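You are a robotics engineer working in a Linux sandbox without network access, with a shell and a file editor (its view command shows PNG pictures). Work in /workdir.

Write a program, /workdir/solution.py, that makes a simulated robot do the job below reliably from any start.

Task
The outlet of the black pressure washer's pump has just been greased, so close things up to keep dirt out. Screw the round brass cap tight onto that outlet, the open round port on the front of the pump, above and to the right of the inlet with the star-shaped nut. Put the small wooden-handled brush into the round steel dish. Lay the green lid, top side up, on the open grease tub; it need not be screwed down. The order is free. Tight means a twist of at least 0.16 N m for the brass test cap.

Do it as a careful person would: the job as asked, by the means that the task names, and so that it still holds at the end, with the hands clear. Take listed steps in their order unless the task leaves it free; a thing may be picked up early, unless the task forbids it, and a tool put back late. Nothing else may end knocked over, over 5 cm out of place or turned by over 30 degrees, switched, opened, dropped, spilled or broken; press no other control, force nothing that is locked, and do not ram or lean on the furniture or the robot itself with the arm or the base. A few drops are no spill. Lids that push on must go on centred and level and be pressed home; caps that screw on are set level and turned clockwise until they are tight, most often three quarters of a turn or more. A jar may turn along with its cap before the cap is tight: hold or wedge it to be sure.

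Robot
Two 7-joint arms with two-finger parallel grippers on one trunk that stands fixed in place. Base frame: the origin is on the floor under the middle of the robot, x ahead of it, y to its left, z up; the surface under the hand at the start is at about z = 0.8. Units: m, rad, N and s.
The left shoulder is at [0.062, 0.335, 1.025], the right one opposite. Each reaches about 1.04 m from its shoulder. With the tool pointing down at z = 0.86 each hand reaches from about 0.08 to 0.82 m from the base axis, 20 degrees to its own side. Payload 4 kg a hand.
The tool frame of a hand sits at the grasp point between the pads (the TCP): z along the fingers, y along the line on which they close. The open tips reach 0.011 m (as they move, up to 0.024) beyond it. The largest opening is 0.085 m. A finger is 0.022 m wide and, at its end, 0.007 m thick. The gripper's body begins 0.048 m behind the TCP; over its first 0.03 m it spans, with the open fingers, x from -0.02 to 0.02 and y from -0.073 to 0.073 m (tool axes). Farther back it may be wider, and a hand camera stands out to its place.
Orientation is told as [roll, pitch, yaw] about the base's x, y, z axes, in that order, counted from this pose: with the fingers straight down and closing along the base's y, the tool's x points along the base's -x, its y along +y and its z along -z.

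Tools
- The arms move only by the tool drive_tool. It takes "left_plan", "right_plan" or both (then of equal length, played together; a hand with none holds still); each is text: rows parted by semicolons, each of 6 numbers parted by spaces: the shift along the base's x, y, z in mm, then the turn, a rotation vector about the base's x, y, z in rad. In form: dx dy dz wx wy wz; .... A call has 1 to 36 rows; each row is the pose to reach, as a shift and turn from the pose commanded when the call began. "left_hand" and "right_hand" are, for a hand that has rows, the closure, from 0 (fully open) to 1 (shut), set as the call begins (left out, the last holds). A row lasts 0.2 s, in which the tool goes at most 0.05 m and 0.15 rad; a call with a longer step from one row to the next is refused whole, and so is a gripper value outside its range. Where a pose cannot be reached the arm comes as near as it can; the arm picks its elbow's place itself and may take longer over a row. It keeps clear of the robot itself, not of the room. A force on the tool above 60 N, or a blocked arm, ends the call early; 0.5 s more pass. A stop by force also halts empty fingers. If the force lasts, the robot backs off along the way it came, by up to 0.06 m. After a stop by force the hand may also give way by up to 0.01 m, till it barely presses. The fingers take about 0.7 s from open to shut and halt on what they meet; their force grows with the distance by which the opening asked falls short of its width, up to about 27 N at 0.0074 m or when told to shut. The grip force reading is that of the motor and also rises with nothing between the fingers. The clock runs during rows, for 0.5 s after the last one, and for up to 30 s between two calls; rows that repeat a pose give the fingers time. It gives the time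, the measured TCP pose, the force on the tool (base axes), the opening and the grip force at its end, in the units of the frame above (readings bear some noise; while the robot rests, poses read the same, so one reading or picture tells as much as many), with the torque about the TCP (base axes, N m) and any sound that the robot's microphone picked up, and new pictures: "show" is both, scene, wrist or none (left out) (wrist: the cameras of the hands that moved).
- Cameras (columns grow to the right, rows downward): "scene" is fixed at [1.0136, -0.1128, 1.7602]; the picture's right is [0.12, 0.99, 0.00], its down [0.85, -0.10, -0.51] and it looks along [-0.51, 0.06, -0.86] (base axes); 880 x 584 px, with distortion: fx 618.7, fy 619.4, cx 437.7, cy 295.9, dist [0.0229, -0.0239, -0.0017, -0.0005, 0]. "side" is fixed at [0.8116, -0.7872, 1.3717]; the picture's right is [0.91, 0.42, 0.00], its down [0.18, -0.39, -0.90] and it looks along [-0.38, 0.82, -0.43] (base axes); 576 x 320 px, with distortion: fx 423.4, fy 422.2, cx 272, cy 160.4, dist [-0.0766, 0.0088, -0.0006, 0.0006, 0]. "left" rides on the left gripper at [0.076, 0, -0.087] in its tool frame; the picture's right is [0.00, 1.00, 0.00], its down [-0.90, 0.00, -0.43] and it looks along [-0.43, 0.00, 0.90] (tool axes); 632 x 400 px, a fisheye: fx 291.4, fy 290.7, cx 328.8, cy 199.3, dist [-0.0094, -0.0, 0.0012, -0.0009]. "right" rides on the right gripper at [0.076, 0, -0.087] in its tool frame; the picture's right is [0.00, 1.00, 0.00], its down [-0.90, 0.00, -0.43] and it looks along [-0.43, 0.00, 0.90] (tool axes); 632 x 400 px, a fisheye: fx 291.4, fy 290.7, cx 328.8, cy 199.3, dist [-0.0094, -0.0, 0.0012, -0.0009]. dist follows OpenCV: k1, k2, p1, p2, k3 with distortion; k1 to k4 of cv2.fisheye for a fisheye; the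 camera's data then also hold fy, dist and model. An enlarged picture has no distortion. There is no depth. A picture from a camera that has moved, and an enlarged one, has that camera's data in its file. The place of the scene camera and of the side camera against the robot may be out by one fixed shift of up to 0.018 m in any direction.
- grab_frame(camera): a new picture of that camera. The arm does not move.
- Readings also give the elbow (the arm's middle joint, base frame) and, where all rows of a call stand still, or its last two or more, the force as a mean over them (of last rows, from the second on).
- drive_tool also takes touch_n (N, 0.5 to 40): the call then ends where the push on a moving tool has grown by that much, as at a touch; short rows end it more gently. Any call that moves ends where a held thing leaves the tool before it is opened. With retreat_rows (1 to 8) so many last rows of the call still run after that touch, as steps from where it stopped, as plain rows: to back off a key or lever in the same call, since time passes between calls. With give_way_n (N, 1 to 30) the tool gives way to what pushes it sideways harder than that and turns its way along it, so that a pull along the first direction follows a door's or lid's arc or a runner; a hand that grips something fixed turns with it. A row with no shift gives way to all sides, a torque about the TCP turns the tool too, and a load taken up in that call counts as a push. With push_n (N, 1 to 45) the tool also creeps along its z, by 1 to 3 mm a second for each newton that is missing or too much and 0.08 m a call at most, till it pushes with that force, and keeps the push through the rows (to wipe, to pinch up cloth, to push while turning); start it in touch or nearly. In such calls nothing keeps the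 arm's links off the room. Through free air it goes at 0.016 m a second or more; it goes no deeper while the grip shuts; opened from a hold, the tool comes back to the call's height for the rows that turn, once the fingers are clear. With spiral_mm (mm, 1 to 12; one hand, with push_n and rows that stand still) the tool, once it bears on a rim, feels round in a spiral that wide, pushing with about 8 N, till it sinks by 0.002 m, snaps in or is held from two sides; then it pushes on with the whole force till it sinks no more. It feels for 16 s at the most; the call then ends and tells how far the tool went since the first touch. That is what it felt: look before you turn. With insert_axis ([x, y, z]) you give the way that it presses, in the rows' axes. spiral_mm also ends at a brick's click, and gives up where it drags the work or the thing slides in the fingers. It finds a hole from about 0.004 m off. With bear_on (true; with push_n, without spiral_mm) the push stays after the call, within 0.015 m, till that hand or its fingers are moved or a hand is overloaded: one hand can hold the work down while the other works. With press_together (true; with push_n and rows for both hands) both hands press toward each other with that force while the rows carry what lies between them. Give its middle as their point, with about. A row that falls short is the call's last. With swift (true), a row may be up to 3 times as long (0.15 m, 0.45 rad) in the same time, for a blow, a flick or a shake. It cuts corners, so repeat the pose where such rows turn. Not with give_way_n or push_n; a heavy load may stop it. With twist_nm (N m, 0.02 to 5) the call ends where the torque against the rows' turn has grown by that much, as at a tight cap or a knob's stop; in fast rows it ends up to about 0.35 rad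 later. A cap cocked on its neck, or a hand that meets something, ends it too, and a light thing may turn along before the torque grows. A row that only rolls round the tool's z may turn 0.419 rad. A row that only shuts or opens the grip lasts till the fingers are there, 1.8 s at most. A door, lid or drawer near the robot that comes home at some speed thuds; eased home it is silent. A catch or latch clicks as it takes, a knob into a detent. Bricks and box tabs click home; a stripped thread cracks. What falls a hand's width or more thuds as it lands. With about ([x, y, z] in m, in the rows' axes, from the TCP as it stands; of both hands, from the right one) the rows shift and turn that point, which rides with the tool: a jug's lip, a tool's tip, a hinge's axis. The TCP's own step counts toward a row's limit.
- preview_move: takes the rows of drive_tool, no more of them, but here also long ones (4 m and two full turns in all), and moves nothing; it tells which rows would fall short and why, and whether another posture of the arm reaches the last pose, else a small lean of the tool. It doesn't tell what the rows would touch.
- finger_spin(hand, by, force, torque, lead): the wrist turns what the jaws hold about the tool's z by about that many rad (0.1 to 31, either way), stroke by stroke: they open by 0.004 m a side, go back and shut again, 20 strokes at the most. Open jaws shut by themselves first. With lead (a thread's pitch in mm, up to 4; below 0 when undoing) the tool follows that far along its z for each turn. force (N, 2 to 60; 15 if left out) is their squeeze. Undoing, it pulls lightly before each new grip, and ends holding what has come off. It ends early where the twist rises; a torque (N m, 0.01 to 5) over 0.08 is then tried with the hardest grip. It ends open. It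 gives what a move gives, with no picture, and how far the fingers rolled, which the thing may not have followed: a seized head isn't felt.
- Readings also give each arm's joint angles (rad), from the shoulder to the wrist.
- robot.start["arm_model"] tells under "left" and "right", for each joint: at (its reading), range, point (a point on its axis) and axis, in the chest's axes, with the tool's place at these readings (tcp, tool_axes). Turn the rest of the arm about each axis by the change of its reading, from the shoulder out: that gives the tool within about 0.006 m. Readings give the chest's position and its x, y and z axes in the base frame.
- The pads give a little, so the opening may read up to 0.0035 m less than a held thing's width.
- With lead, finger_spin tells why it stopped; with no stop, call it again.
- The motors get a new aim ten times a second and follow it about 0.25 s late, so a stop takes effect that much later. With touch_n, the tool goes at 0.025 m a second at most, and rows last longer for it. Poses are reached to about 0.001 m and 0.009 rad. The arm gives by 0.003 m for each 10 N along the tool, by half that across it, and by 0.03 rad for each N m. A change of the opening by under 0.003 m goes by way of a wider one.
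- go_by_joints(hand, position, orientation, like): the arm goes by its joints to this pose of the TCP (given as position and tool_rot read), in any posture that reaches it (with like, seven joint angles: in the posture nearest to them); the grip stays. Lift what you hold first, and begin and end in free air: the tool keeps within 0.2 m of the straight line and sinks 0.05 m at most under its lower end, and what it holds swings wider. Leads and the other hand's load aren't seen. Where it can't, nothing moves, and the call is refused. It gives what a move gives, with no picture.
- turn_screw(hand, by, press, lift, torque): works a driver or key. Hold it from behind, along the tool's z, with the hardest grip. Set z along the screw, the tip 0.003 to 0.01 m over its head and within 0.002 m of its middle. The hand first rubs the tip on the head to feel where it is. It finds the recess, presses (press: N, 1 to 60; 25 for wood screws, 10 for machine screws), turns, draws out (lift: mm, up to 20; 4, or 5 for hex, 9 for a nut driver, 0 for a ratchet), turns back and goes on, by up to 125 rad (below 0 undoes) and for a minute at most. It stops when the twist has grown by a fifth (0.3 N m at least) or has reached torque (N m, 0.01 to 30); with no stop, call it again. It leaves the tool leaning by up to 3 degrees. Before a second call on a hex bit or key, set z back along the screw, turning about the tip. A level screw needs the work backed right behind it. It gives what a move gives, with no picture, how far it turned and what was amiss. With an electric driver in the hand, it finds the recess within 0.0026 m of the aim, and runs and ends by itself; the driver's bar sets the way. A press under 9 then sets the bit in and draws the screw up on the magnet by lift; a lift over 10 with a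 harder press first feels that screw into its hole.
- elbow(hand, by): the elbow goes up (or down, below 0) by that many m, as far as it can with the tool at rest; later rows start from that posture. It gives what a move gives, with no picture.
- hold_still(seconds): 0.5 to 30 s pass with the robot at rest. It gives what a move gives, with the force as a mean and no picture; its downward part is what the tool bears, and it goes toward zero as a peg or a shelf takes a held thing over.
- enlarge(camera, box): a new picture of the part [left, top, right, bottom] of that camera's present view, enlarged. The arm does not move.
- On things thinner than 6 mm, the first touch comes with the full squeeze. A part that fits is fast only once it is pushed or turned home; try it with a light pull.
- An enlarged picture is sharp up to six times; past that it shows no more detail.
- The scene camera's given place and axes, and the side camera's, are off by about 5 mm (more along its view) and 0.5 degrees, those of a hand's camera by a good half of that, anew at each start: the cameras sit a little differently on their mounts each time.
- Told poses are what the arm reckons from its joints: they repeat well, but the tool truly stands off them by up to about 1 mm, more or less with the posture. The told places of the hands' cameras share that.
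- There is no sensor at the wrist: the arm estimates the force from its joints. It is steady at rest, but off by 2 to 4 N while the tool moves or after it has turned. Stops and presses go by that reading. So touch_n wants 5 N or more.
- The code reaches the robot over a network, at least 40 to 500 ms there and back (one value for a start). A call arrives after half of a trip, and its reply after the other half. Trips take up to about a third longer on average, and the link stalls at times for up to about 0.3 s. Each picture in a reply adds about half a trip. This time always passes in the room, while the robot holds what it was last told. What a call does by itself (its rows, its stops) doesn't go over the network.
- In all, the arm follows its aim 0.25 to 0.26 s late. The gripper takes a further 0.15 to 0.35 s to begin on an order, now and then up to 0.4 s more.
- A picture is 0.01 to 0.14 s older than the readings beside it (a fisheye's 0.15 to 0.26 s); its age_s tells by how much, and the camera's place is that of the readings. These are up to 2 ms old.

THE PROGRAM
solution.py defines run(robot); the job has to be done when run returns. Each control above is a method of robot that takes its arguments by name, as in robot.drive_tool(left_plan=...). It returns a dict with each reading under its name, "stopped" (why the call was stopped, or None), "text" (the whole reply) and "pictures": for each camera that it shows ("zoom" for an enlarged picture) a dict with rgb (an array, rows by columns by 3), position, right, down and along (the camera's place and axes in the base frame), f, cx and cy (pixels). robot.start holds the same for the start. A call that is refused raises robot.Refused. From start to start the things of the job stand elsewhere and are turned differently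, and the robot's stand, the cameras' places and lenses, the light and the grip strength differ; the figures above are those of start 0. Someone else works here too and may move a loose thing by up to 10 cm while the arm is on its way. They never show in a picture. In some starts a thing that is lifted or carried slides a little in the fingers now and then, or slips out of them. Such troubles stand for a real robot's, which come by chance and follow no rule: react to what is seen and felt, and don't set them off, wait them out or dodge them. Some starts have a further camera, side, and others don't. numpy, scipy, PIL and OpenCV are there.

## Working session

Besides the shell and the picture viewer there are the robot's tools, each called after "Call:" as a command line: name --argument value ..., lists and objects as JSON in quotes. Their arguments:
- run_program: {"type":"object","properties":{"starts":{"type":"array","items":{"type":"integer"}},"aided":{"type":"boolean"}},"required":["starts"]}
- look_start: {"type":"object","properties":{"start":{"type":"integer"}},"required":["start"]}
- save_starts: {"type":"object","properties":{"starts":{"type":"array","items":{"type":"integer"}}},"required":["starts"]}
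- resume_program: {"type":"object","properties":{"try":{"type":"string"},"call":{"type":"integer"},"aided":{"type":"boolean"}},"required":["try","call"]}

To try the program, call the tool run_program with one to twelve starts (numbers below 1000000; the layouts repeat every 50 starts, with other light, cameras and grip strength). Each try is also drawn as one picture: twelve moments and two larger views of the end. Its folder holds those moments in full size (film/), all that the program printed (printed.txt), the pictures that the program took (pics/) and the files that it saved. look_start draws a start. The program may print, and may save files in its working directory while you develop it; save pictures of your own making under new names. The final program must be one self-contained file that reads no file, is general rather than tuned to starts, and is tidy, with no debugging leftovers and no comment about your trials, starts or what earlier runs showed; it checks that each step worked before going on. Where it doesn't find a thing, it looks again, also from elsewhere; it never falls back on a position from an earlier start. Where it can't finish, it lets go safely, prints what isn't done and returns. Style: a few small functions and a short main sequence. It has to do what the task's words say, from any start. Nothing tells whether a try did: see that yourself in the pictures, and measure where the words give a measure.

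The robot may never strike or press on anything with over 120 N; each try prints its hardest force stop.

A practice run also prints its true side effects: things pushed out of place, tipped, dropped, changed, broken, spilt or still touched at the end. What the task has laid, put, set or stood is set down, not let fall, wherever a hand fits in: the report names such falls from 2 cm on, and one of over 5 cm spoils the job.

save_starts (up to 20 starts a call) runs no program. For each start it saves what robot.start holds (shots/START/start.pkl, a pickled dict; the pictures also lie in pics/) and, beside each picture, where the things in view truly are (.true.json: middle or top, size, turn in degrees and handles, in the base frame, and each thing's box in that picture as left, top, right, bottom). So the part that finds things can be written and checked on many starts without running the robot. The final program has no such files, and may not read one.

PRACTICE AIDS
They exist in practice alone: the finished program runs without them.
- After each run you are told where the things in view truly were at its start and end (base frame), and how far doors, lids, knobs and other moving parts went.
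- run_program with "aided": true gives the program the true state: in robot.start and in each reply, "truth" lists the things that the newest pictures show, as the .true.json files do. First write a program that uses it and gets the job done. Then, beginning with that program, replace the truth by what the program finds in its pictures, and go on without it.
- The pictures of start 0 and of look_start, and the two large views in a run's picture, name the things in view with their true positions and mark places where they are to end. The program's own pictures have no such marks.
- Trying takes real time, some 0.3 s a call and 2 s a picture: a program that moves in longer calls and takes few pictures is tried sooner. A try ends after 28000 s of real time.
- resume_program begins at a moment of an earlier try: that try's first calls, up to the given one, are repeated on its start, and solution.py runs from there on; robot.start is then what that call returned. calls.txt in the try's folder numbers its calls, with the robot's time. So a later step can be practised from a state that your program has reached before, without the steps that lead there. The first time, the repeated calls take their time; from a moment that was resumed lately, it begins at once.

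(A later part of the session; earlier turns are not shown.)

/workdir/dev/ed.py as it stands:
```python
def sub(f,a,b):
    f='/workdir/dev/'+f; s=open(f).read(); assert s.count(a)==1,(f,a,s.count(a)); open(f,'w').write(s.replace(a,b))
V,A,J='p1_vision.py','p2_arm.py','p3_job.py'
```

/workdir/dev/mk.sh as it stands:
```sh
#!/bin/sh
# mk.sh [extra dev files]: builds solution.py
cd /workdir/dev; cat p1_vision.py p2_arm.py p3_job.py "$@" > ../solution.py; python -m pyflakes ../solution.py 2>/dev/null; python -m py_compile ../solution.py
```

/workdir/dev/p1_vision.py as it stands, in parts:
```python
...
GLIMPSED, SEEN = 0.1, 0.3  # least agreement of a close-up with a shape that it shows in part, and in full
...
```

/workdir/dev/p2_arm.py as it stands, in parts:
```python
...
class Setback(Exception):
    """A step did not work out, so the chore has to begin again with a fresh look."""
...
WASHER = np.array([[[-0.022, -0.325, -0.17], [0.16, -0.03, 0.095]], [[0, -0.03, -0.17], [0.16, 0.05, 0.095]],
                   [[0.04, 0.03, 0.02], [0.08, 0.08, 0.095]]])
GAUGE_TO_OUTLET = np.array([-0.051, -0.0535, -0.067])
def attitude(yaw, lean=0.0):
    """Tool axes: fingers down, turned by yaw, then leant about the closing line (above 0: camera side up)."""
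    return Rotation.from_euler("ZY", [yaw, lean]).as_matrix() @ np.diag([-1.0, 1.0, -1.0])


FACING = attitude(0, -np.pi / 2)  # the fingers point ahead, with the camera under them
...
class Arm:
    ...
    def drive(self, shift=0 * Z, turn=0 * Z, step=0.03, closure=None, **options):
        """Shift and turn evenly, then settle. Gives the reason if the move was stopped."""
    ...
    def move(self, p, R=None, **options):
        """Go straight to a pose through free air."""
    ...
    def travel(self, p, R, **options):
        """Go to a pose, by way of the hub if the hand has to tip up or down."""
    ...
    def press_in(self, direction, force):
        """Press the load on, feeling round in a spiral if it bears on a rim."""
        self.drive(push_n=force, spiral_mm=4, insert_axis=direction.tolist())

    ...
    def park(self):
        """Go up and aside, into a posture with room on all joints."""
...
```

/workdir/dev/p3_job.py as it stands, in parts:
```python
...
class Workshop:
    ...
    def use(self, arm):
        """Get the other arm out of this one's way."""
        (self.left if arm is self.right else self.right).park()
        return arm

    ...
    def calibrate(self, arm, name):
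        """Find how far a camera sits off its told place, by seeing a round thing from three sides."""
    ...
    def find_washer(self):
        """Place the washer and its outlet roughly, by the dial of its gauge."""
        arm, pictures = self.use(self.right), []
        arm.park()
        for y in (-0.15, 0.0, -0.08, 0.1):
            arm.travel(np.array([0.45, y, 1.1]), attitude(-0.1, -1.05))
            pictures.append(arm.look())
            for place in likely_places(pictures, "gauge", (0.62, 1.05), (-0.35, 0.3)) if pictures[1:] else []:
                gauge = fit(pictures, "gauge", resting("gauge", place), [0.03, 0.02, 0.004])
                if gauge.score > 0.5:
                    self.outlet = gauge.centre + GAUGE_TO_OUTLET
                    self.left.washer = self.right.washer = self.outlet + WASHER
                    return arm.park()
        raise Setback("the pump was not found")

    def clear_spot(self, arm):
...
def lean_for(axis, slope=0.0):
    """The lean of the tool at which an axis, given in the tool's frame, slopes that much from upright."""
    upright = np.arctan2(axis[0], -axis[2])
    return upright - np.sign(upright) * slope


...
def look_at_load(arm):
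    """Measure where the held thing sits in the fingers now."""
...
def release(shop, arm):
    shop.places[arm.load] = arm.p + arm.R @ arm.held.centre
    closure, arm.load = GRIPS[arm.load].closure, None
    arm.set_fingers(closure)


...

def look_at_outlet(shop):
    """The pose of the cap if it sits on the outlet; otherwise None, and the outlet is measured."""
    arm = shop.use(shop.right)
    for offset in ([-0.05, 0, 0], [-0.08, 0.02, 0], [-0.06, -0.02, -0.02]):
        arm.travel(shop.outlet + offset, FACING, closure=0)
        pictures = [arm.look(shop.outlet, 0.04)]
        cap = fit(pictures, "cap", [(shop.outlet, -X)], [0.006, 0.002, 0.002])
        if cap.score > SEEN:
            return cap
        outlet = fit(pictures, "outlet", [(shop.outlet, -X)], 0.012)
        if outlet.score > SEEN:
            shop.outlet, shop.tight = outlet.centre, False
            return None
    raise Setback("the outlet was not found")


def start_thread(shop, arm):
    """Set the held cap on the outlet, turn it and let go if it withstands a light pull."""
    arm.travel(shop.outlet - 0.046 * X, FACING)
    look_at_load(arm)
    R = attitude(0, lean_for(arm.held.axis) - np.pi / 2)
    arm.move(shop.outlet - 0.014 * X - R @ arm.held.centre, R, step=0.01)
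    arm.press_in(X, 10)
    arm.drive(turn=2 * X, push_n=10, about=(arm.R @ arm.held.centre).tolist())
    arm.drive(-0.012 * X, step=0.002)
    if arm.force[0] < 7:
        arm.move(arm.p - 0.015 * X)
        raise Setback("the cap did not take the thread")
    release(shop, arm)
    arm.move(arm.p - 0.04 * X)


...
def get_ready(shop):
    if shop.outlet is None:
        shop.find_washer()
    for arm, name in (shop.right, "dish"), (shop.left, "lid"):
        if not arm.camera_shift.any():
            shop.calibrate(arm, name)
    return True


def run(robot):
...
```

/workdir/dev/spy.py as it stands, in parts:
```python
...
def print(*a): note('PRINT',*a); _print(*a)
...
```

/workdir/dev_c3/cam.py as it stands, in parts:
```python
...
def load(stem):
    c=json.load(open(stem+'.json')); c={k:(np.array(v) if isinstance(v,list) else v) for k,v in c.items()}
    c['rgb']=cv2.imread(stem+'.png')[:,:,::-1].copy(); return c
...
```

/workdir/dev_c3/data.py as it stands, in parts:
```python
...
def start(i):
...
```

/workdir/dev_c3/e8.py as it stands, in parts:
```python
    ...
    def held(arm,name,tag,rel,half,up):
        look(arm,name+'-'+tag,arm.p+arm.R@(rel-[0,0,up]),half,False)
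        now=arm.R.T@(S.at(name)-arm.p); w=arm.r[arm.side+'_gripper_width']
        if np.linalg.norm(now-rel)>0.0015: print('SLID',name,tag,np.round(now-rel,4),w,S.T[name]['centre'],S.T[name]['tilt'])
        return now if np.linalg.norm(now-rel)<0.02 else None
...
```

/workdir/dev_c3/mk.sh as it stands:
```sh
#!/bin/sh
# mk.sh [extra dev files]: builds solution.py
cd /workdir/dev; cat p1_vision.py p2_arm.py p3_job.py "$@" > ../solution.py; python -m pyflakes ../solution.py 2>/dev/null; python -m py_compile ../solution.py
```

```bash
cd /workdir; python - <<'E'
import pickle,glob,re,numpy as np
from scipy.spatial.transform import Rotation as Rot
np.set_printoptions(precision=1,suppress=True,linewidth=220)
for run in sorted(glob.glob('runs/02[124]*')):
    L=pickle.load(open(run+'/log.pkl','rb')); T={}
    F=pickle.load(open(run+'/fits.pkl','rb'))
    for i,e in enumerate(L):
        T.update(e['truth'])
        if e['tag']=='cap_outlet/start_thread/press_in':
            face=np.array(T['washer']['centre'])+[-.074,.1235,.036]
            def cap(k):
                t=L[k]['truth'].get('cap'); return None if t is None else ((np.array(t['centre'])-face)*1000,t['tilt'])
            p=lambda k:(np.array(L[k]['right_position'])-face)*1000
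            s=(e.get('stopped') or '')
            print(run[5:],i,'F0',np.array(L[i-1]['right_wrist_force']),'cap0',cap(i-1),'| dp',p(i)-p(i-1),'dt %.1f'%(e['time_s']-L[i-1]['time_s']),cap(i),s[31:50],'| turn',p(i+1)-p(i),cap(i+1),'| pull',L[i+2]['right_wrist_force'][0])
E
```

```text
021_start10 159 F0 [-2.3  1.3  0.5] cap0 (array([-14. ,  -0.5,  -0. ]), 91) | dp [14.3  0.4 -0.3] dt 5.8 (array([ 0. , -0.5, -0. ]), 90) it sank and bears a | turn [0.8 0.3 1.2] (array([ 1. , -0.5, -0. ]), 90) | pull 0.3
021_start11 155 F0 [-1.   2.3  0.7] cap0 (array([-16. ,  -0.5,  -0. ]), 91) | dp [16.3  0.4  0.2] dt 9.3 (array([ 0. , -0.5, -0. ]), 90) it sank and bears a | turn [0.5 0.3 0.9] (array([ 1. , -0.5, -0. ]), 90) | pull 1.8
021_start13 110 F0 [ 0.8 -0.4 -2.3] cap0 (array([-15. ,  -0.5,  -1. ]), 91) | dp [15.4 -0.3  1. ] dt 5.8 (array([ 0. , -0.5, -0. ]), 90) it sank and bears a | turn [ 0.3 -0.6 -1.2] (array([ 1. , -0.5, -0. ]), 90) | pull -0.5
021_start14 125 F0 [ 1.1 -3.2 -1. ] cap0 (array([-14. ,  -0.5,  -1. ]), 91) | dp [15.4  0.1  0. ] dt 18.3 (array([ 0. , -0.5, -0. ]), 90)  | turn [0.5 0.6 0.8] (array([ 1. , -0.5, -0. ]), 90) | pull 1.7
021_start16 98 F0 [-2.1 -3.2 -1.3] cap0 (array([-14. ,  -0.5,  -1. ]), 91) | dp [15.4 -0.3  0. ] dt 18.2 (array([ 0. , -0.5, -0. ]), 90)  | turn [0.6 0.4 1. ] (array([ 1. , -0.5, -0. ]), 90) | pull 1.9
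021_start2 93 F0 [ 2.6  0.4 -1.3] cap0 (array([-14. ,   0.5,  -1. ]), 91) | dp [14.3 -0.4  0.7] dt 6.5 (array([-0. , -0.5, -0. ]), 90) it sank and bears a | turn [ 0.6 -0.2 -0.9] (array([ 1. , -0.5, -0. ]), 90) | pull 2.0
021_start31 142 F0 [ 0.6 -1.6 -1. ] cap0 (array([-14. ,  -0.5,  -1. ]), 92) | dp [14.9 -0.2  0.2] dt 4.7 (array([ 0. , -0.5, -0. ]), 90) it sank and bears a | turn [0.4 0.3 0.7] (array([ 1. , -0.5, -0. ]), 90) | pull 15.4
021_start32 212 F0 [-0.2  4.1 -4.3] cap0 (array([-15. ,  -0.5,  -0. ]), 91) | dp [ 5.5 -0.2 -1. ] dt 17.4 (array([-9. , -0.5, -1. ]), 91)  | turn [10.1  0.7  0.6] (array([ 0. , -0.5, -0. ]), 90) | pull -0.4
021_start35 125 F0 [ 1.3 -0.7 -3.4] cap0 (array([-15. ,  -0.5,  -0. ]), 91) | dp [16.2  0.3 -0.1] dt 18.4 (array([-0. , -0.5, -0. ]), 90)  | turn [0.5 0.3 0.2] (array([ 1. , -0.5, -0. ]), 90) | pull 0.2
021_start4 91 F0 [-0.4  8.1 -1.3] cap0 (array([-15. ,  -0.5,  -0. ]), 91) | dp [14.9  0.2  0.4] dt 6.0 (array([-0. , -0.5, -0. ]), 90) it sank and bears a | turn [ 0.7 -1.9 -3.1] (array([ 1. , -0.5, -0. ]), 90) | pull 2.3
021_start5 90 F0 [ 0.6 -1.1 -3.2] cap0 (array([-15. ,  -0.5,  -1. ]), 92) | dp [18.1  0.8 -1. ] dt 18.1 (array([ 0. , -0.5, -0. ]), 90)  | turn [2.4 4.4 2.8] (array([ 1. , -0.5, -0. ]), 90) | pull 0.5
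021_start9 91 F0 [-0.8  5.6  0.8] cap0 (array([-14. ,  -0.5,  -0. ]), 91) | dp [16.5  0.1 -0.2] dt 18.2 (array([ 0. , -0.5, -0. ]), 90)  | turn [0.9 1.5 2.2] (array([ 1. , -0.5, -0. ]), 90) | pull 13.3
022_start13 90 F0 [0.3 0.1 2.3] cap0 (array([-15. ,  -0.5,  -1. ]), 91) | dp [16.3  0.   0. ] dt 17.9 (array([ 0. , -0.5, -0. ]), 90)  | turn [0.5 0.7 0.5] (array([ 1. , -0.5, -0. ]), 90) | pull 16.5
022_start17 90 F0 [-1.7 -2.4 -2.5] cap0 (array([-16. ,   0.5,  -1. ]), 92) | dp [16.6 -0.2  0.6] dt 18.3 (array([-0. , -0.5, -0. ]), 90)  | turn [0.9 0.3 0.4] (array([ 1. , -0.5, -0. ]), 90) | pull 17.8
022_start18 89 F0 [ 1.8 -1.   0.8] cap0 (array([-14. ,  -0.5,  -1. ]), 92) | dp [13.4 -0.2  0.9] dt 6.3 (array([ 0. , -1.5, -0. ]), 90) it sank and bears a | turn [ 0.7 -0.8 -0.5] (array([ 1. , -1.5, -0. ]), 90) | pull 16.4
022_start19 89 F0 [ 3.  -1.7  2.2] cap0 (array([-14. ,  -0.5,  -0. ]), 92) | dp [14.2  0.5 -0.3] dt 6.3 (array([ 0. , -0.5, -0. ]), 90) it sank and bears a | turn [ 0.8 -2.8 -3.8] (array([ 1. , -0.5, -0. ]), 90) | pull 18.5
022_start20 89 F0 [ 2.7  3.7 -7.7] cap0 (array([-14. ,  -0.5,  -1. ]), 92) | dp [17.   0.1 -0.1] dt 18.0 (array([-0. , -0.5, -0. ]), 90)  | turn [1.4 1.3 1.5] (array([ 1. , -0.5, -0. ]), 90) | pull 19.1
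022_start21 103 F0 [-0.4 -0.1  1.8] cap0 (array([-15. ,  -1.5,  -0. ]), 91) | dp [14.9  0.7 -0.3] dt 3.2 (array([ 0. , -0.5, -0. ]), 90) it sank and bears a | turn [0.9 1.8 2.5] (array([ 1. , -0.5, -0. ]), 90) | pull 17.4
022_start23 90 F0 [-1.3  2.2  3.4] cap0 (array([-14. ,   0.5,  -1. ]), 91) | dp [14.1 -1.   0.7] dt 6.8 (array([ 0. , -0.5, -0. ]), 90) it sank and bears a | turn [0.7 0.9 1. ] (array([ 1. , -0.5, -0. ]), 90) | pull 18.3
022_start31 90 F0 [ 1.3 -3.7 -2.6] cap0 (array([-15. ,  -0.5,  -1. ]), 91) | dp [17.4 -0.1 -1.3] dt 18.0 (array([ 0. , -0.5, -0. ]), 90)  | turn [0.9 0.9 1.3] (array([ 1. , -0.5, -0. ]), 90) | pull 16.3
022_start32 90 F0 [ 1.   4.4 -6.2] cap0 (array([-15. ,  -0.5,  -0. ]), 91) | dp [ 5.8 -1.1 -1.6] dt 17.4 (array([-9. , -1.5, -2. ]), 91)  | turn [9.7 2.1 1.7] (array([ 0. , -0.5, -0. ]), 90) | pull 18.5
022_start34 131 F0 [-6.7  2.7 -0.3] cap0 (array([-16. ,  -0.5,  -0. ]), 91) | dp [17.2  0.4 -0.4] dt 18.1 (array([-0. , -0.5, -0. ]), 90)  | turn [0.5 0.3 0.2] (array([ 1. , -0.5, -0. ]), 90) | pull 17.0
022_start37 95 F0 [-0.4  1.4 -1.9] cap0 (array([-14. ,  -0.5,  -1. ]), 91) | dp [14.  -0.1  1. ] dt 6.4 (array([ 0. , -0.5, -0. ]), 90) it sank and bears a | turn [0.6 0.8 0.7] (array([ 1. , -0.5, -0. ]), 90) | pull 18.0
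022_start9 90 F0 [0.  8.  1.8] cap0 (array([-15. ,  -0.5,  -0. ]), 91) | dp [16.8  0.5 -0.7] dt 18.4 (array([ 0. , -0.5, -0. ]), 90)  | turn [0.8 2.2 2.6] (array([ 1. , -0.5, -0. ]), 90) | pull 14.5
024_start50 89 F0 [ 1.7  2.1 -6.8] cap0 (array([-15. ,  -0.5,  -0. ]), 91) | dp [15.  -0.4 -0.4] dt 17.2 (array([-0. , -0.5, -0. ]), 90) it sank and bears a | turn [0.6 1.8 2.4] (array([ 1. , -0.5, -0. ]), 90) | pull 18.8
024_start53 108 F0 [ 0.  -0.7 -2.9] cap0 (array([-14. ,  -0.5,  -0. ]), 91) | dp [15.4  0.4 -0.7] dt 18.1 (array([ 0. , -0.5, -0. ]), 90)  | turn [0.8 0.  0.3] (array([ 1. , -0.5, -0. ]), 90) | pull 16.1
024_start56 90 F0 [1.3 4.3 3.4] cap0 (array([-15. ,  -1.5,  -0. ]), 91) | dp [14.6  0.2  0. ] dt 3.5 (array([-0. , -1.5, -0. ]), 90) it sank and bears a | turn [0.5 0.4 0.7] (array([ 1. , -1.5, -0. ]), 90) | pull 18.3
024_start62 91 F0 [ 6.4 -4.8  2.2] cap0 (array([-16. ,  -0.5,  -1. ]), 91) | dp [15.9  0.1 -0.6] dt 7.4 (array([ 0. , -0.5, -0. ]), 90) it sank and bears a | turn [3.3 1.8 3. ] (array([ 1. , -0.5, -0. ]), 90) | pull 16.5
024_start65 133 F0 [-3.1 -0.2  0. ] cap0 (array([-15. ,  -0.5,  -0. ]), 91) | dp [15.5  0.  -0.2] dt 6.9 (array([ 0. , -0.5, -0. ]), 90) it sank and bears a | turn [ 1.5  0.1 -1. ] (array([ 1. , -0.5, -0. ]), 90) | pull 17.4
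024_start72 89 F0 [-1.   1.8  2.3] cap0 (array([-14. ,  -0.5,  -0. ]), 92) | dp [15.9  0.1 -0.5] dt 18.5 (array([-0. , -0.5, -0. ]), 90)  | turn [ 0.8 -1.7 -3.1] (array([ 1. , -0.5, -0. ]), 90) | pull 16.9
024_start74 89 F0 [-1.4  3.   2.7] cap0 (array([-14. ,  -1.5,  -0. ]), 92) | dp [11.5  0.7  1. ] dt 5.9 (array([-4. , -1.5,  2. ]), 72) it sank and bears a | turn [ 8.8 -1.1 -2.8] (array([ 0. , -1.5, -0. ]), 90) | pull 19.4
024_start75 90 F0 [-1.1 -0.3  1.4] cap0 (array([-14. ,  -0.5,   1. ]), 92) | dp [9.9 0.6 1. ] dt 14.0 (array([-5. , -0.5,  1. ]), 78) it sank and bears a | turn [ 3.9 -1.7 -3.8] (array([-1. , -0.5, -0. ]), 92) | pull 1.6
024_start75 177 F0 [-0.2 -1.4  5.6] cap0 (array([-14. ,  -0.5,  -1. ]), 92) | dp [14.1  0.5  1.7] dt 5.7 (array([ 0. , -0.5, -0. ]), 90) it sank and bears a | turn [0.5 0.4 1.1] (array([ 1. , -0.5, -0. ]), 90) | pull 15.9
024_start76 90 F0 [ 6.1 -3.1 -0.2] cap0 (array([-14. ,   0.5,  -1. ]), 91) | dp [5.1 0.5 0.5] dt 17.4 (array([-9. ,  0.5, -0. ]), 90)  | turn [0.3 1.6 3.7] (array([-9. ,  1.5,  2. ]), 90) | pull -1.8
024_start76 125 F0 [ 0.4 -1.9 -1.1] cap0 (array([-14. ,   0.5,  -0. ]), 91) | dp [15.9 -0.4 -0.2] dt 18.0 (array([ 0. , -0.5, -0. ]), 90)  | turn [0.6 0.9 1.2] (array([ 1. , -0.5, -0. ]), 90) | pull 7.8
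024_start77 108 F0 [-2.5  1.3 -3.8] cap0 (array([-15. ,  -0.5,  -1. ]), 91) | dp [5.5 1.3 2. ] dt 17.5 (array([-10. ,   1.5,   1. ]), 90)  | turn [ 9.4 -0.8 -1.5] (array([ 0. , -0.5, -0. ]), 90) | pull 19.8
024_start78 89 F0 [-2.4  4.8 -1.4] cap0 (array([-14. ,  -0.5,  -0. ]), 91) | dp [ 7.6  0.6 -0.2] dt 17.5 (array([-6. , -0.5, -0. ]), 90)  | turn [6.9 0.9 0.6] (array([ 0. , -0.5, -0. ]), 90) | pull 17.7
024_start79 138 F0 [-2.7  2.9 -0.1] cap0 (array([-15. ,  -0.5,  -0. ]), 91) | dp [15.3  0.4 -1. ] dt 4.6 (array([ 0. , -0.5, -0. ]), 90) it sank and bears a | turn [0.8 0.6 0.9] (array([ 1. , -0.5, -0. ]), 90) | pull 12.9
```

```bash
cd /workdir; python - <<'E'
import pickle,glob,re,numpy as np
np.set_printoptions(precision=1,suppress=True,linewidth=220)
for run,a,b in (('runs/024_start76',122,134),('runs/024_start79',136,144),('runs/024_start75',88,101)):
    L=pickle.load(open(run+'/log.pkl','rb')); T={}
    for e in L: T.update(e['truth'])
    face=np.array(T['washer']['centre'])+[-.074,.1235,.036]
    print(run)
    for e in L[a:b]:
        t=e['truth'].get('cap')
        if 'right_position' in e: print(e['n'],e['tag'],(np.array(e['right_position'])-face)*1000,e['right_wrist_force'],e['right_gripper_width'],e['right_grip_force'],t and ((np.array(t['centre'])-face)*1000,t['tilt']),(e.get('stopped') or '')[:60])
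E
grep "find_washer" runs/02[124]*/notes.txt | sed 's/.*start\([0-9]*\).notes.txt: *[0-9]* fit find_washer gauge/\1/' | awk '{$1=$1};1' | cut -c1-120
```

```text
runs/024_start76
122 cap_outlet/start_thread/travel/skirt/move [-46.5   0.5   0.5] [2.1, -2.0, -2.4] 0.0288 26.8 (array([-29. ,   0.5,  -0. ]), 90) 
124 cap_outlet/start_thread/move [-32.1   0.5  -0.5] [0.4, -1.9, -1.1] 0.0288 26.8 (array([-14. ,   0.5,  -0. ]), 91) 
125 cap_outlet/start_thread/press_in [-16.2   0.1  -0.7] [-10.0, -5.6, 1.9] 0.0288 27.2 (array([ 0. , -0.5, -0. ]), 90) 
126 cap_outlet/start_thread [-15.6   1.    0.5] [-10.0, -4.2, -0.6] 0.0288 27.2 (array([ 1. , -0.5, -0. ]), 90) 
127 cap_outlet/start_thread [-20.4   0.5   0.1] [7.8, 0.2, -2.3] 0.0288 26.8 (array([ 1. , -0.5, -0. ]), 90) 
128 cap_outlet/start_thread/release/set_fingers [-20.3   0.5   0.1] [-7.1, -1.0, -0.3] 0.0496 0.1 (array([ 1. , -0.5, -0. ]), 90) 
129 cap_outlet/start_thread/release/set_fingers [-20.3   0.5   0.1] [-6.8, -1.1, -0.5] 0.0496 0.0 (array([ 1. , -0.5, -0. ]), 90) 
130 cap_outlet/start_thread/move [-67.    2.2   0.5] [-5.8, -0.8, 1.1] 0.0496 0.1 (array([ 1. , -0.5, -0. ]), 90) 
131 cap_outlet/start_thread/move [-60.    0.9   0.4] [-5.3, -2.2, 1.3] 0.0492 0.1 (array([ 1. , -0.5, -0. ]), 90) 
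132 cap_outlet/look_at_outlet/travel/skirt/move [-50.4   0.2   0.2] [1.5, -2.2, -1.8] 0.0853 0.1 (array([ 1. , -0.5, -0. ]), 90) 
runs/024_start79
137 cap_outlet/start_thread/move [-31.3  -0.4  -0.1] [-2.7, 2.9, -0.1] 0.0299 26.5 (array([-15. ,  -0.5,  -0. ]), 91) 
138 cap_outlet/start_thread/press_in [-16.   -0.   -1.1] [-1.2, 0.8, 0.9] 0.0299 26.5 (array([ 0. , -0.5, -0. ]), 90) stopped in row 3 (right hand): it sank and bears again, or i
139 cap_outlet/start_thread [-15.2   0.6  -0.2] [-10.1, -1.6, 2.5] 0.0299 26.7 (array([ 1. , -0.5, -0. ]), 90) 
140 cap_outlet/start_thread [-17.4   0.1  -0.5] [12.9, 4.1, -1.5] 0.0299 26.8 (array([ 1. , -0.5, -0. ]), 90) 
141 cap_outlet/start_thread/release/set_fingers [-17.3   0.1  -0.4] [-0.8, 1.0, -1.0] 0.0493 0.1 (array([ 1. , -0.5, -0. ]), 90) 
142 cap_outlet/start_thread/release/set_fingers [-17.3   0.1  -0.5] [-0.8, 0.9, -0.5] 0.0493 0.1 (array([ 1. , -0.5, -0. ]), 90) 
143 cap_outlet/start_thread/move [-63.7   0.8  -1.5] [-0.3, -0.1, 0.9] 0.0493 0.0 (array([ 1. , -0.5, -0. ]), 90) 
runs/024_start75
89 cap_outlet/start_thread/move [-30.8  -0.8   1.7] [-1.1, -0.3, 1.4] 0.0295 37.0 (array([-14. ,  -0.5,   1. ]), 92) 
90 cap_outlet/start_thread/press_in [-20.9  -0.2   2.7] [-1.9, 0.3, 2.3] 0.0293 36.6 (array([-5. , -0.5,  1. ]), 78) stopped in row 3 (right hand): it sank and bears again, or i
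91 cap_outlet/start_thread [-17.   -1.9  -1.1] [-9.2, -2.5, -2.2] 0.0288 36.3 (array([-1. , -0.5, -0. ]), 92) 
92 cap_outlet/start_thread [-24.3  -2.8  -1. ] [1.6, -2.9, -6.3] 0.0288 36.7 (array([-8. , -1.5, -0. ]), 92) 
93 cap_outlet/start_thread/move [-41.    0.4   4. ] [-1.9, -1.2, 0.4] 0.0288 37.1 (array([-25. ,   2.5,   5. ]), 92) 
94 cap_outlet/start_thread/move [-39.6  -3.1  -1.6] [-2.8, 0.0, 1.2] 0.0288 37.0 (array([-24. ,  -1.5,  -1. ]), 92) 
98 clear_hands/set_down/put/travel/move [-89.8  -3.2  -1.5] [-1.2, -0.4, 2.0] 0.0288 36.8 (array([-74. ,  -3.5,  -3. ]), 85) 
99 clear_hands/set_down/put/travel/skirt/move [-299.8  -78.3  -15. ] [-0.1, 0.3, -1.2] 0.0288 37.0 (array([-300. ,  -76.5,  -32. ]), 6) 
100 clear_hands/set_down/put/travel/skirt/move [-188.8  126.5  -77.9] [0.3, -0.3, -1.4] 0.0 30.0 (array([-184. ,   79.5, -156. ]), 0) stopped in row 11 (right hand): the held thing left the tool
10 0.80 [0.814, -0.0006, 1.0289] tilt 90.0 | err [13.0, -2.6, -3.1] true tilt None
11 0.78 [0.8522, -0.047, 1.0311] tilt 90.0 | err [1.2, 1.0, -0.9] true tilt None
13 0.84 [0.8051, 0.0554, 1.0332] tilt 90.0 | err [4.1, 3.4, 1.2] true tilt None
14 0.83 [0.8031, 0.0511, 1.0282] tilt 90.0 | err [2.1, -0.9, -3.8] true tilt None
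16 0.78 [0.7925, 0.0463, 1.0361] tilt 90.0 | err [-8.5, -5.7, 4.1] true tilt None
2 0.86 [0.7445, 0.0534, 1.0331] tilt 90.0 | err [-6.5, 1.4, 1.1] true tilt None
31 0.85 [0.863, -0.0013, 1.0302] tilt 90.0 | err [12.0, -3.3, -1.8] true tilt None
32 0.84 [0.8546, -0.0532, 1.0309] tilt 90.0 | err [3.6, -5.2, -1.1] true tilt None
35 0.85 [0.7552, -0.0008, 1.0309] tilt 90.0 | err [4.2, -2.8, -1.1] true tilt None
4 0.88 [0.7531, 0.0034, 1.0312] tilt 90.0 | err [2.1, 1.4, -0.8] true tilt None
5 0.82 [0.8021, -0.0022, 1.0262] tilt 90.0 | err [1.1, -4.2, -5.8] true tilt None
9 0.85 [0.8609, -0.0516, 1.0311] tilt 90.0 | err [9.9, -3.6, -0.9] true tilt None
13 0.83 [0.8006, 0.0551, 1.0342] tilt 90.0 | err [-0.4, 3.1, 2.2] true tilt None
17 0.84 [0.7475, -0.0492, 1.03] tilt 90.0 | err [-3.5, -2.2, -2.0] true tilt None
18 0.82 [0.8624, -0.0027, 1.0301] tilt 90.0 | err [11.4, -5.7, -1.9] true tilt None
19 0.85 [0.8096, 0.0022, 1.0318] tilt 90.0 | err [8.6, 0.2, -0.2] true tilt None
20 0.89 [0.7562, -0.0482, 1.0298] tilt 90.0 | err [5.2, -0.2, -2.2] true tilt None
21 0.78 [0.8044, 0.0034, 1.031] tilt 90.0 | err [3.4, 1.4, -1.0] true tilt None
23 0.79 [0.8009, 0.0502, 1.0316] tilt 90.0 | err [-0.1, -1.8, -0.4] true tilt None
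31 0.85 [0.855, -0.0029, 1.0328] tilt 90.0 | err [4.0, -4.9, 0.8] true tilt None
32 0.82 [0.8559, -0.0535, 1.0306] tilt 90.0 | err [4.9, -5.5, -1.4] true tilt None
34 0.83 [0.7556, 0.0029, 1.0292] tilt 90.0 | err [4.6, 0.9, -2.8] true tilt None
37 0.74 [0.8005, -0.0484, 1.0314] tilt 90.0 | err [-0.5, -0.4, -0.6] true tilt None
9 0.84 [0.8616, -0.0518, 1.0306] tilt 90.0 | err [10.6, -3.8, -1.4] true tilt None
50 0.89 [0.7593, 0.049, 1.0305] tilt 90.0 | err [8.3, -3.0, -1.5] true tilt None
53 0.83 [0.8088, 0.047, 1.0295] tilt 90.0 | err [7.8, -5.0, -2.5] true tilt None
56 0.87 [0.7599, 0.0027, 1.0315] tilt 90.0 | err [8.9, -0.3, -0.5] true tilt None
62 0.80 [0.806, 0.0031, 1.031] tilt 90.0 | err [5.0, 1.1, -1.0] true tilt None
65 0.79 [0.7909, 0.0472, 1.0362] tilt 90.0 | err [-10.1, -4.8, 4.2] true tilt None
72 0.89 [0.7588, -0.0525, 1.0302] tilt 90.0 | err [7.8, -4.5, -1.8] true tilt None
74 0.84 [0.8547, -0.0546, 1.0304] tilt 90.0 | err [3.7, -7.6, -1.6] true tilt None
75 0.78 [0.8235, 0.0555, 1.0252] tilt 90.0 | err [22.5, 3.5, -6.8] true tilt None
76 0.80 [0.8079, 0.0011, 1.0313] tilt 90.0 | err [6.9, -0.9, -0.7] true tilt None
77 0.82 [0.8089, 0.0537, 1.0249] tilt 90.0 | err [7.9, 1.7, -7.1] true tilt None
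78 0.79 [0.8609, 0.0023, 1.0314] tilt 90.0 | err [9.9, 0.3, -0.6] true tilt None
79 0.82 [0.8075, 0.0005, 1.032] tilt 90.0 | err [6.5, -1.5, 0.0] true tilt None
```

```bash
cd /workdir; cat runs/02[0124]*/notes.txt | grep PRINT | sed 's/^ *[0-9]* //' | sort | uniq -c | sort -rn; python - <<'E'
import pickle,glob,numpy as np
w=[]
for run in sorted(glob.glob('runs/024*')):
    L=pickle.load(open(run+'/log.pkl','rb'))
    w+=[e['right_joint angles'][6] for e in L if e['tag']=='cap_outlet/start_thread/press_in']
print(w)
import pickle
s=pickle.load(open(glob.glob('shots/*/start.pkl')[0],'rb')); print(s['arm_model']['right']['range'])
E
grep -h "look_at_outlet outlet" runs/024*/notes.txt | cut -c1-130
```

```text
     40 PRINT All done.
     12 PRINT Trying again: the cap slipped out of the fingers
      6 PRINT Trying again: the brush has been moved
      3 PRINT Trying again: the lid slipped out of the fingers
      3 PRINT Trying again: the lid has been moved
      3 PRINT Trying again: the fingers touched something on their way to the lid
      2 PRINT Trying again: the cap did not take the thread
      1 PRINT Trying again: the fingers touched something on their way to the brush
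      1 PRINT Trying again: the brush slipped out of the fingers
[-0.002, -0.051, -0.155, -0.183, -0.002, -0.188, -0.103, -0.082, 0.066, -0.141, -0.117, -0.148, -0.129, -0.117]
[[-3.05433, 3.05433], [-2.19911, 2.19911], [-3.05433, 3.05433], [0.03491, 2.53073], [-3.05433, 3.05433], [-2.04204, 2.04204], [-3.05433, 3.05433]]
 72 fit look_at_outlet outlet 0.76 [0.7006, -0.0014, 0.9646] tilt 90.0 | err [0.6, 0.1, -0.4] true tilt None
 91 fit look_at_outlet outlet 0.72 [0.7491, -0.0023, 0.965] tilt 90.0 | err [-0.9, -0.8, -0.0] true tilt None
 73 fit look_at_outlet outlet 0.74 [0.7007, -0.0511, 0.9646] tilt 90.0 | err [0.7, -0.6, -0.4] true tilt None
 74 fit look_at_outlet outlet 0.72 [0.7491, -0.052, 0.965] tilt 90.0 | err [-0.9, -0.5, 0.0] true tilt None
 92 fit look_at_outlet outlet 0.61 [0.75, -0.0023, 0.9649] tilt 90.0 | err [0.0, -0.8, -0.1] true tilt None
110 fit look_at_outlet outlet 0.64 [0.7504, -0.0024, 0.965] tilt 90.0 | err [0.4, -0.9, -0.0] true tilt None
 72 fit look_at_outlet outlet 0.73 [0.7001, -0.1026, 0.9645] tilt 90.0 | err [0.1, -1.1, -0.5] true tilt None
 72 fit look_at_outlet outlet 0.75 [0.7994, -0.1034, 0.9645] tilt 90.0 | err [-0.6, -2.9, -0.5] true tilt None
 73 fit look_at_outlet outlet 0.73 [0.7515, -0.0021, 0.9666] tilt 90.0 | err [1.5, -0.6, 1.6] true tilt None
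106 fit look_at_outlet outlet 0.66 [0.7511, -0.0018, 0.9656] tilt 90.0 | err [1.1, -0.3, 0.6] true tilt None
131 fit look_at_outlet outlet 0.67 [0.7505, -0.0019, 0.9653] tilt 90.0 | err [0.5, -0.4, 0.3] true tilt None
160 fit look_at_outlet outlet 0.66 [0.7506, -0.002, 0.9655] tilt 90.0 | err [0.6, -0.5, 0.5] true tilt None
 73 fit look_at_outlet outlet 0.73 [0.749, -0.0511, 0.9655] tilt 90.0 | err [-1.0, 0.4, 0.5] true tilt None
108 fit look_at_outlet outlet 0.70 [0.7495, -0.0512, 0.9656] tilt 90.0 | err [-0.5, 0.3, 0.6] true tilt None
 91 fit look_at_outlet outlet 0.74 [0.7489, -0.0027, 0.9656] tilt 90.0 | err [-1.1, -1.2, 0.6] true tilt None
 72 fit look_at_outlet outlet 0.76 [0.8002, -0.0521, 0.9647] tilt 90.0 | err [0.2, -0.6, -0.3] true tilt None
 72 fit look_at_outlet outlet 0.73 [0.7494, -0.0507, 0.9645] tilt 90.0 | err [-0.6, 0.8, -0.5] true tilt None
 90 fit look_at_outlet outlet 0.72 [0.7492, -0.051, 0.9643] tilt 90.0 | err [-0.8, 0.5, -0.7] true tilt None
115 fit look_at_outlet outlet 0.70 [0.7499, -0.0508, 0.9646] tilt 90.0 | err [-0.1, 0.7, -0.4] true tilt None
```

```bash
cd /workdir; cp -r dev dev_c5; cd dev; python - <<'E'
from ed import *
sub(J,'''        """Place the washer and its outlet roughly, by the dial of its gauge."""''','''        """Place the washer roughly, by the dial of its gauge."""''')
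sub(J,'''                    self.outlet = gauge.centre + GAUGE_TO_OUTLET
                    self.left.washer = self.right.washer = self.outlet + WASHER
                    return arm.park()
        raise Setback("the pump was not found")
''','''                    return self.place_outlet(gauge.centre + GAUGE_TO_OUTLET)
        raise Setback("the pump was not found")

    def place_outlet(self, centre):
        self.outlet, self.tight = centre, False
        self.left.washer = self.right.washer = centre + WASHER
''')
sub(J,'''def look_at_outlet(shop):
    """The pose of the cap if it sits on the outlet; otherwise None, and the outlet is measured."""
    arm = shop.use(shop.right)
    for offset in ([-0.05, 0, 0], [-0.08, 0.02, 0], [-0.06, -0.02, -0.02]):
        arm.travel(shop.outlet + offset, FACING, closure=0)
''','''def look_at_outlet(shop, gap=0.05):
    """The pose of the cap if it sits on the outlet; otherwise None, and the outlet is measured."""
    arm = shop.use(shop.right)
    for aside in ([0, 0, 0], [-0.02, 0.02, 0], [-0.01, -0.02, -0.02]):
        arm.travel(shop.outlet - gap * X + aside, FACING, closure=0)
''')
sub(J,'''[(shop.outlet, -X)], 0.012)
        if outlet.score > SEEN:
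            shop.outlet, shop.tight = outlet.centre, False
            return None
''','''[(shop.outlet, -X)], [0.018, 0.01, 0.01])
        if outlet.score > SEEN:
            return shop.place_outlet(outlet.centre)
''')
sub(J,'''    """Set the held cap on the outlet, turn it and let go if it withstands a light pull."""
    arm.travel(shop.outlet - 0.046 * X, FACING)
    look_at_load(arm)
    R = attitude(0, lean_for(arm.held.axis) - np.pi / 2)
    arm.move(shop.outlet - 0.014 * X - R @ arm.held.centre, R, step=0.01)
    arm.press_in(X, 10)
    arm.drive(turn=2 * X, push_n=10, about=(arm.R @ arm.held.centre).tolist())
    arm.drive(-0.012 * X, step=0.002)
    if arm.force[0] < 7:
        arm.move(arm.p - 0.015 * X)
        raise Setback("the cap did not take the thread")
    release(shop, arm)
    arm.move(arm.p - 0.04 * X)
''','''    """Set the held cap on the outlet, turn it, and let go once it withstands a light pull."""
    for _ in range(3):
        arm.travel(shop.outlet - 0.046 * X, FACING)
        look_at_load(arm)
        R = attitude(0, lean_for(arm.held.axis) - np.pi / 2)
        arm.move(shop.outlet - 0.014 * X - R @ arm.held.centre, R, step=0.01)
        arm.press_in(X, 10)
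        for turn in (-1, 3):  # turning back first lets the cap settle on the thread
            arm.drive(turn=turn * X, push_n=10, about=(arm.R @ arm.held.centre).tolist())
        for _ in range(2):
            arm.drive(-0.012 * X, step=0.002)
            if arm.force[0] > 10:
                release(shop, arm)
                return arm.move(arm.p - 0.04 * X)
    raise Setback("the cap did not take the thread")
''')
sub(J,'''    if shop.outlet is None:
        shop.find_washer()
    for arm, name in (shop.right, "dish"), (shop.left, "lid"):
        if not arm.camera_shift.any():
            shop.calibrate(arm, name)
    return True
''','''    shop.find_washer()
    look_at_outlet(shop, 0.085)
    shop.right.park()
    shop.calibrate(shop.right, "dish")
    shop.calibrate(shop.left, "lid")
    return True
''')
E
cd ..; dev/mk.sh spy.py
```

```text
(no output)
```

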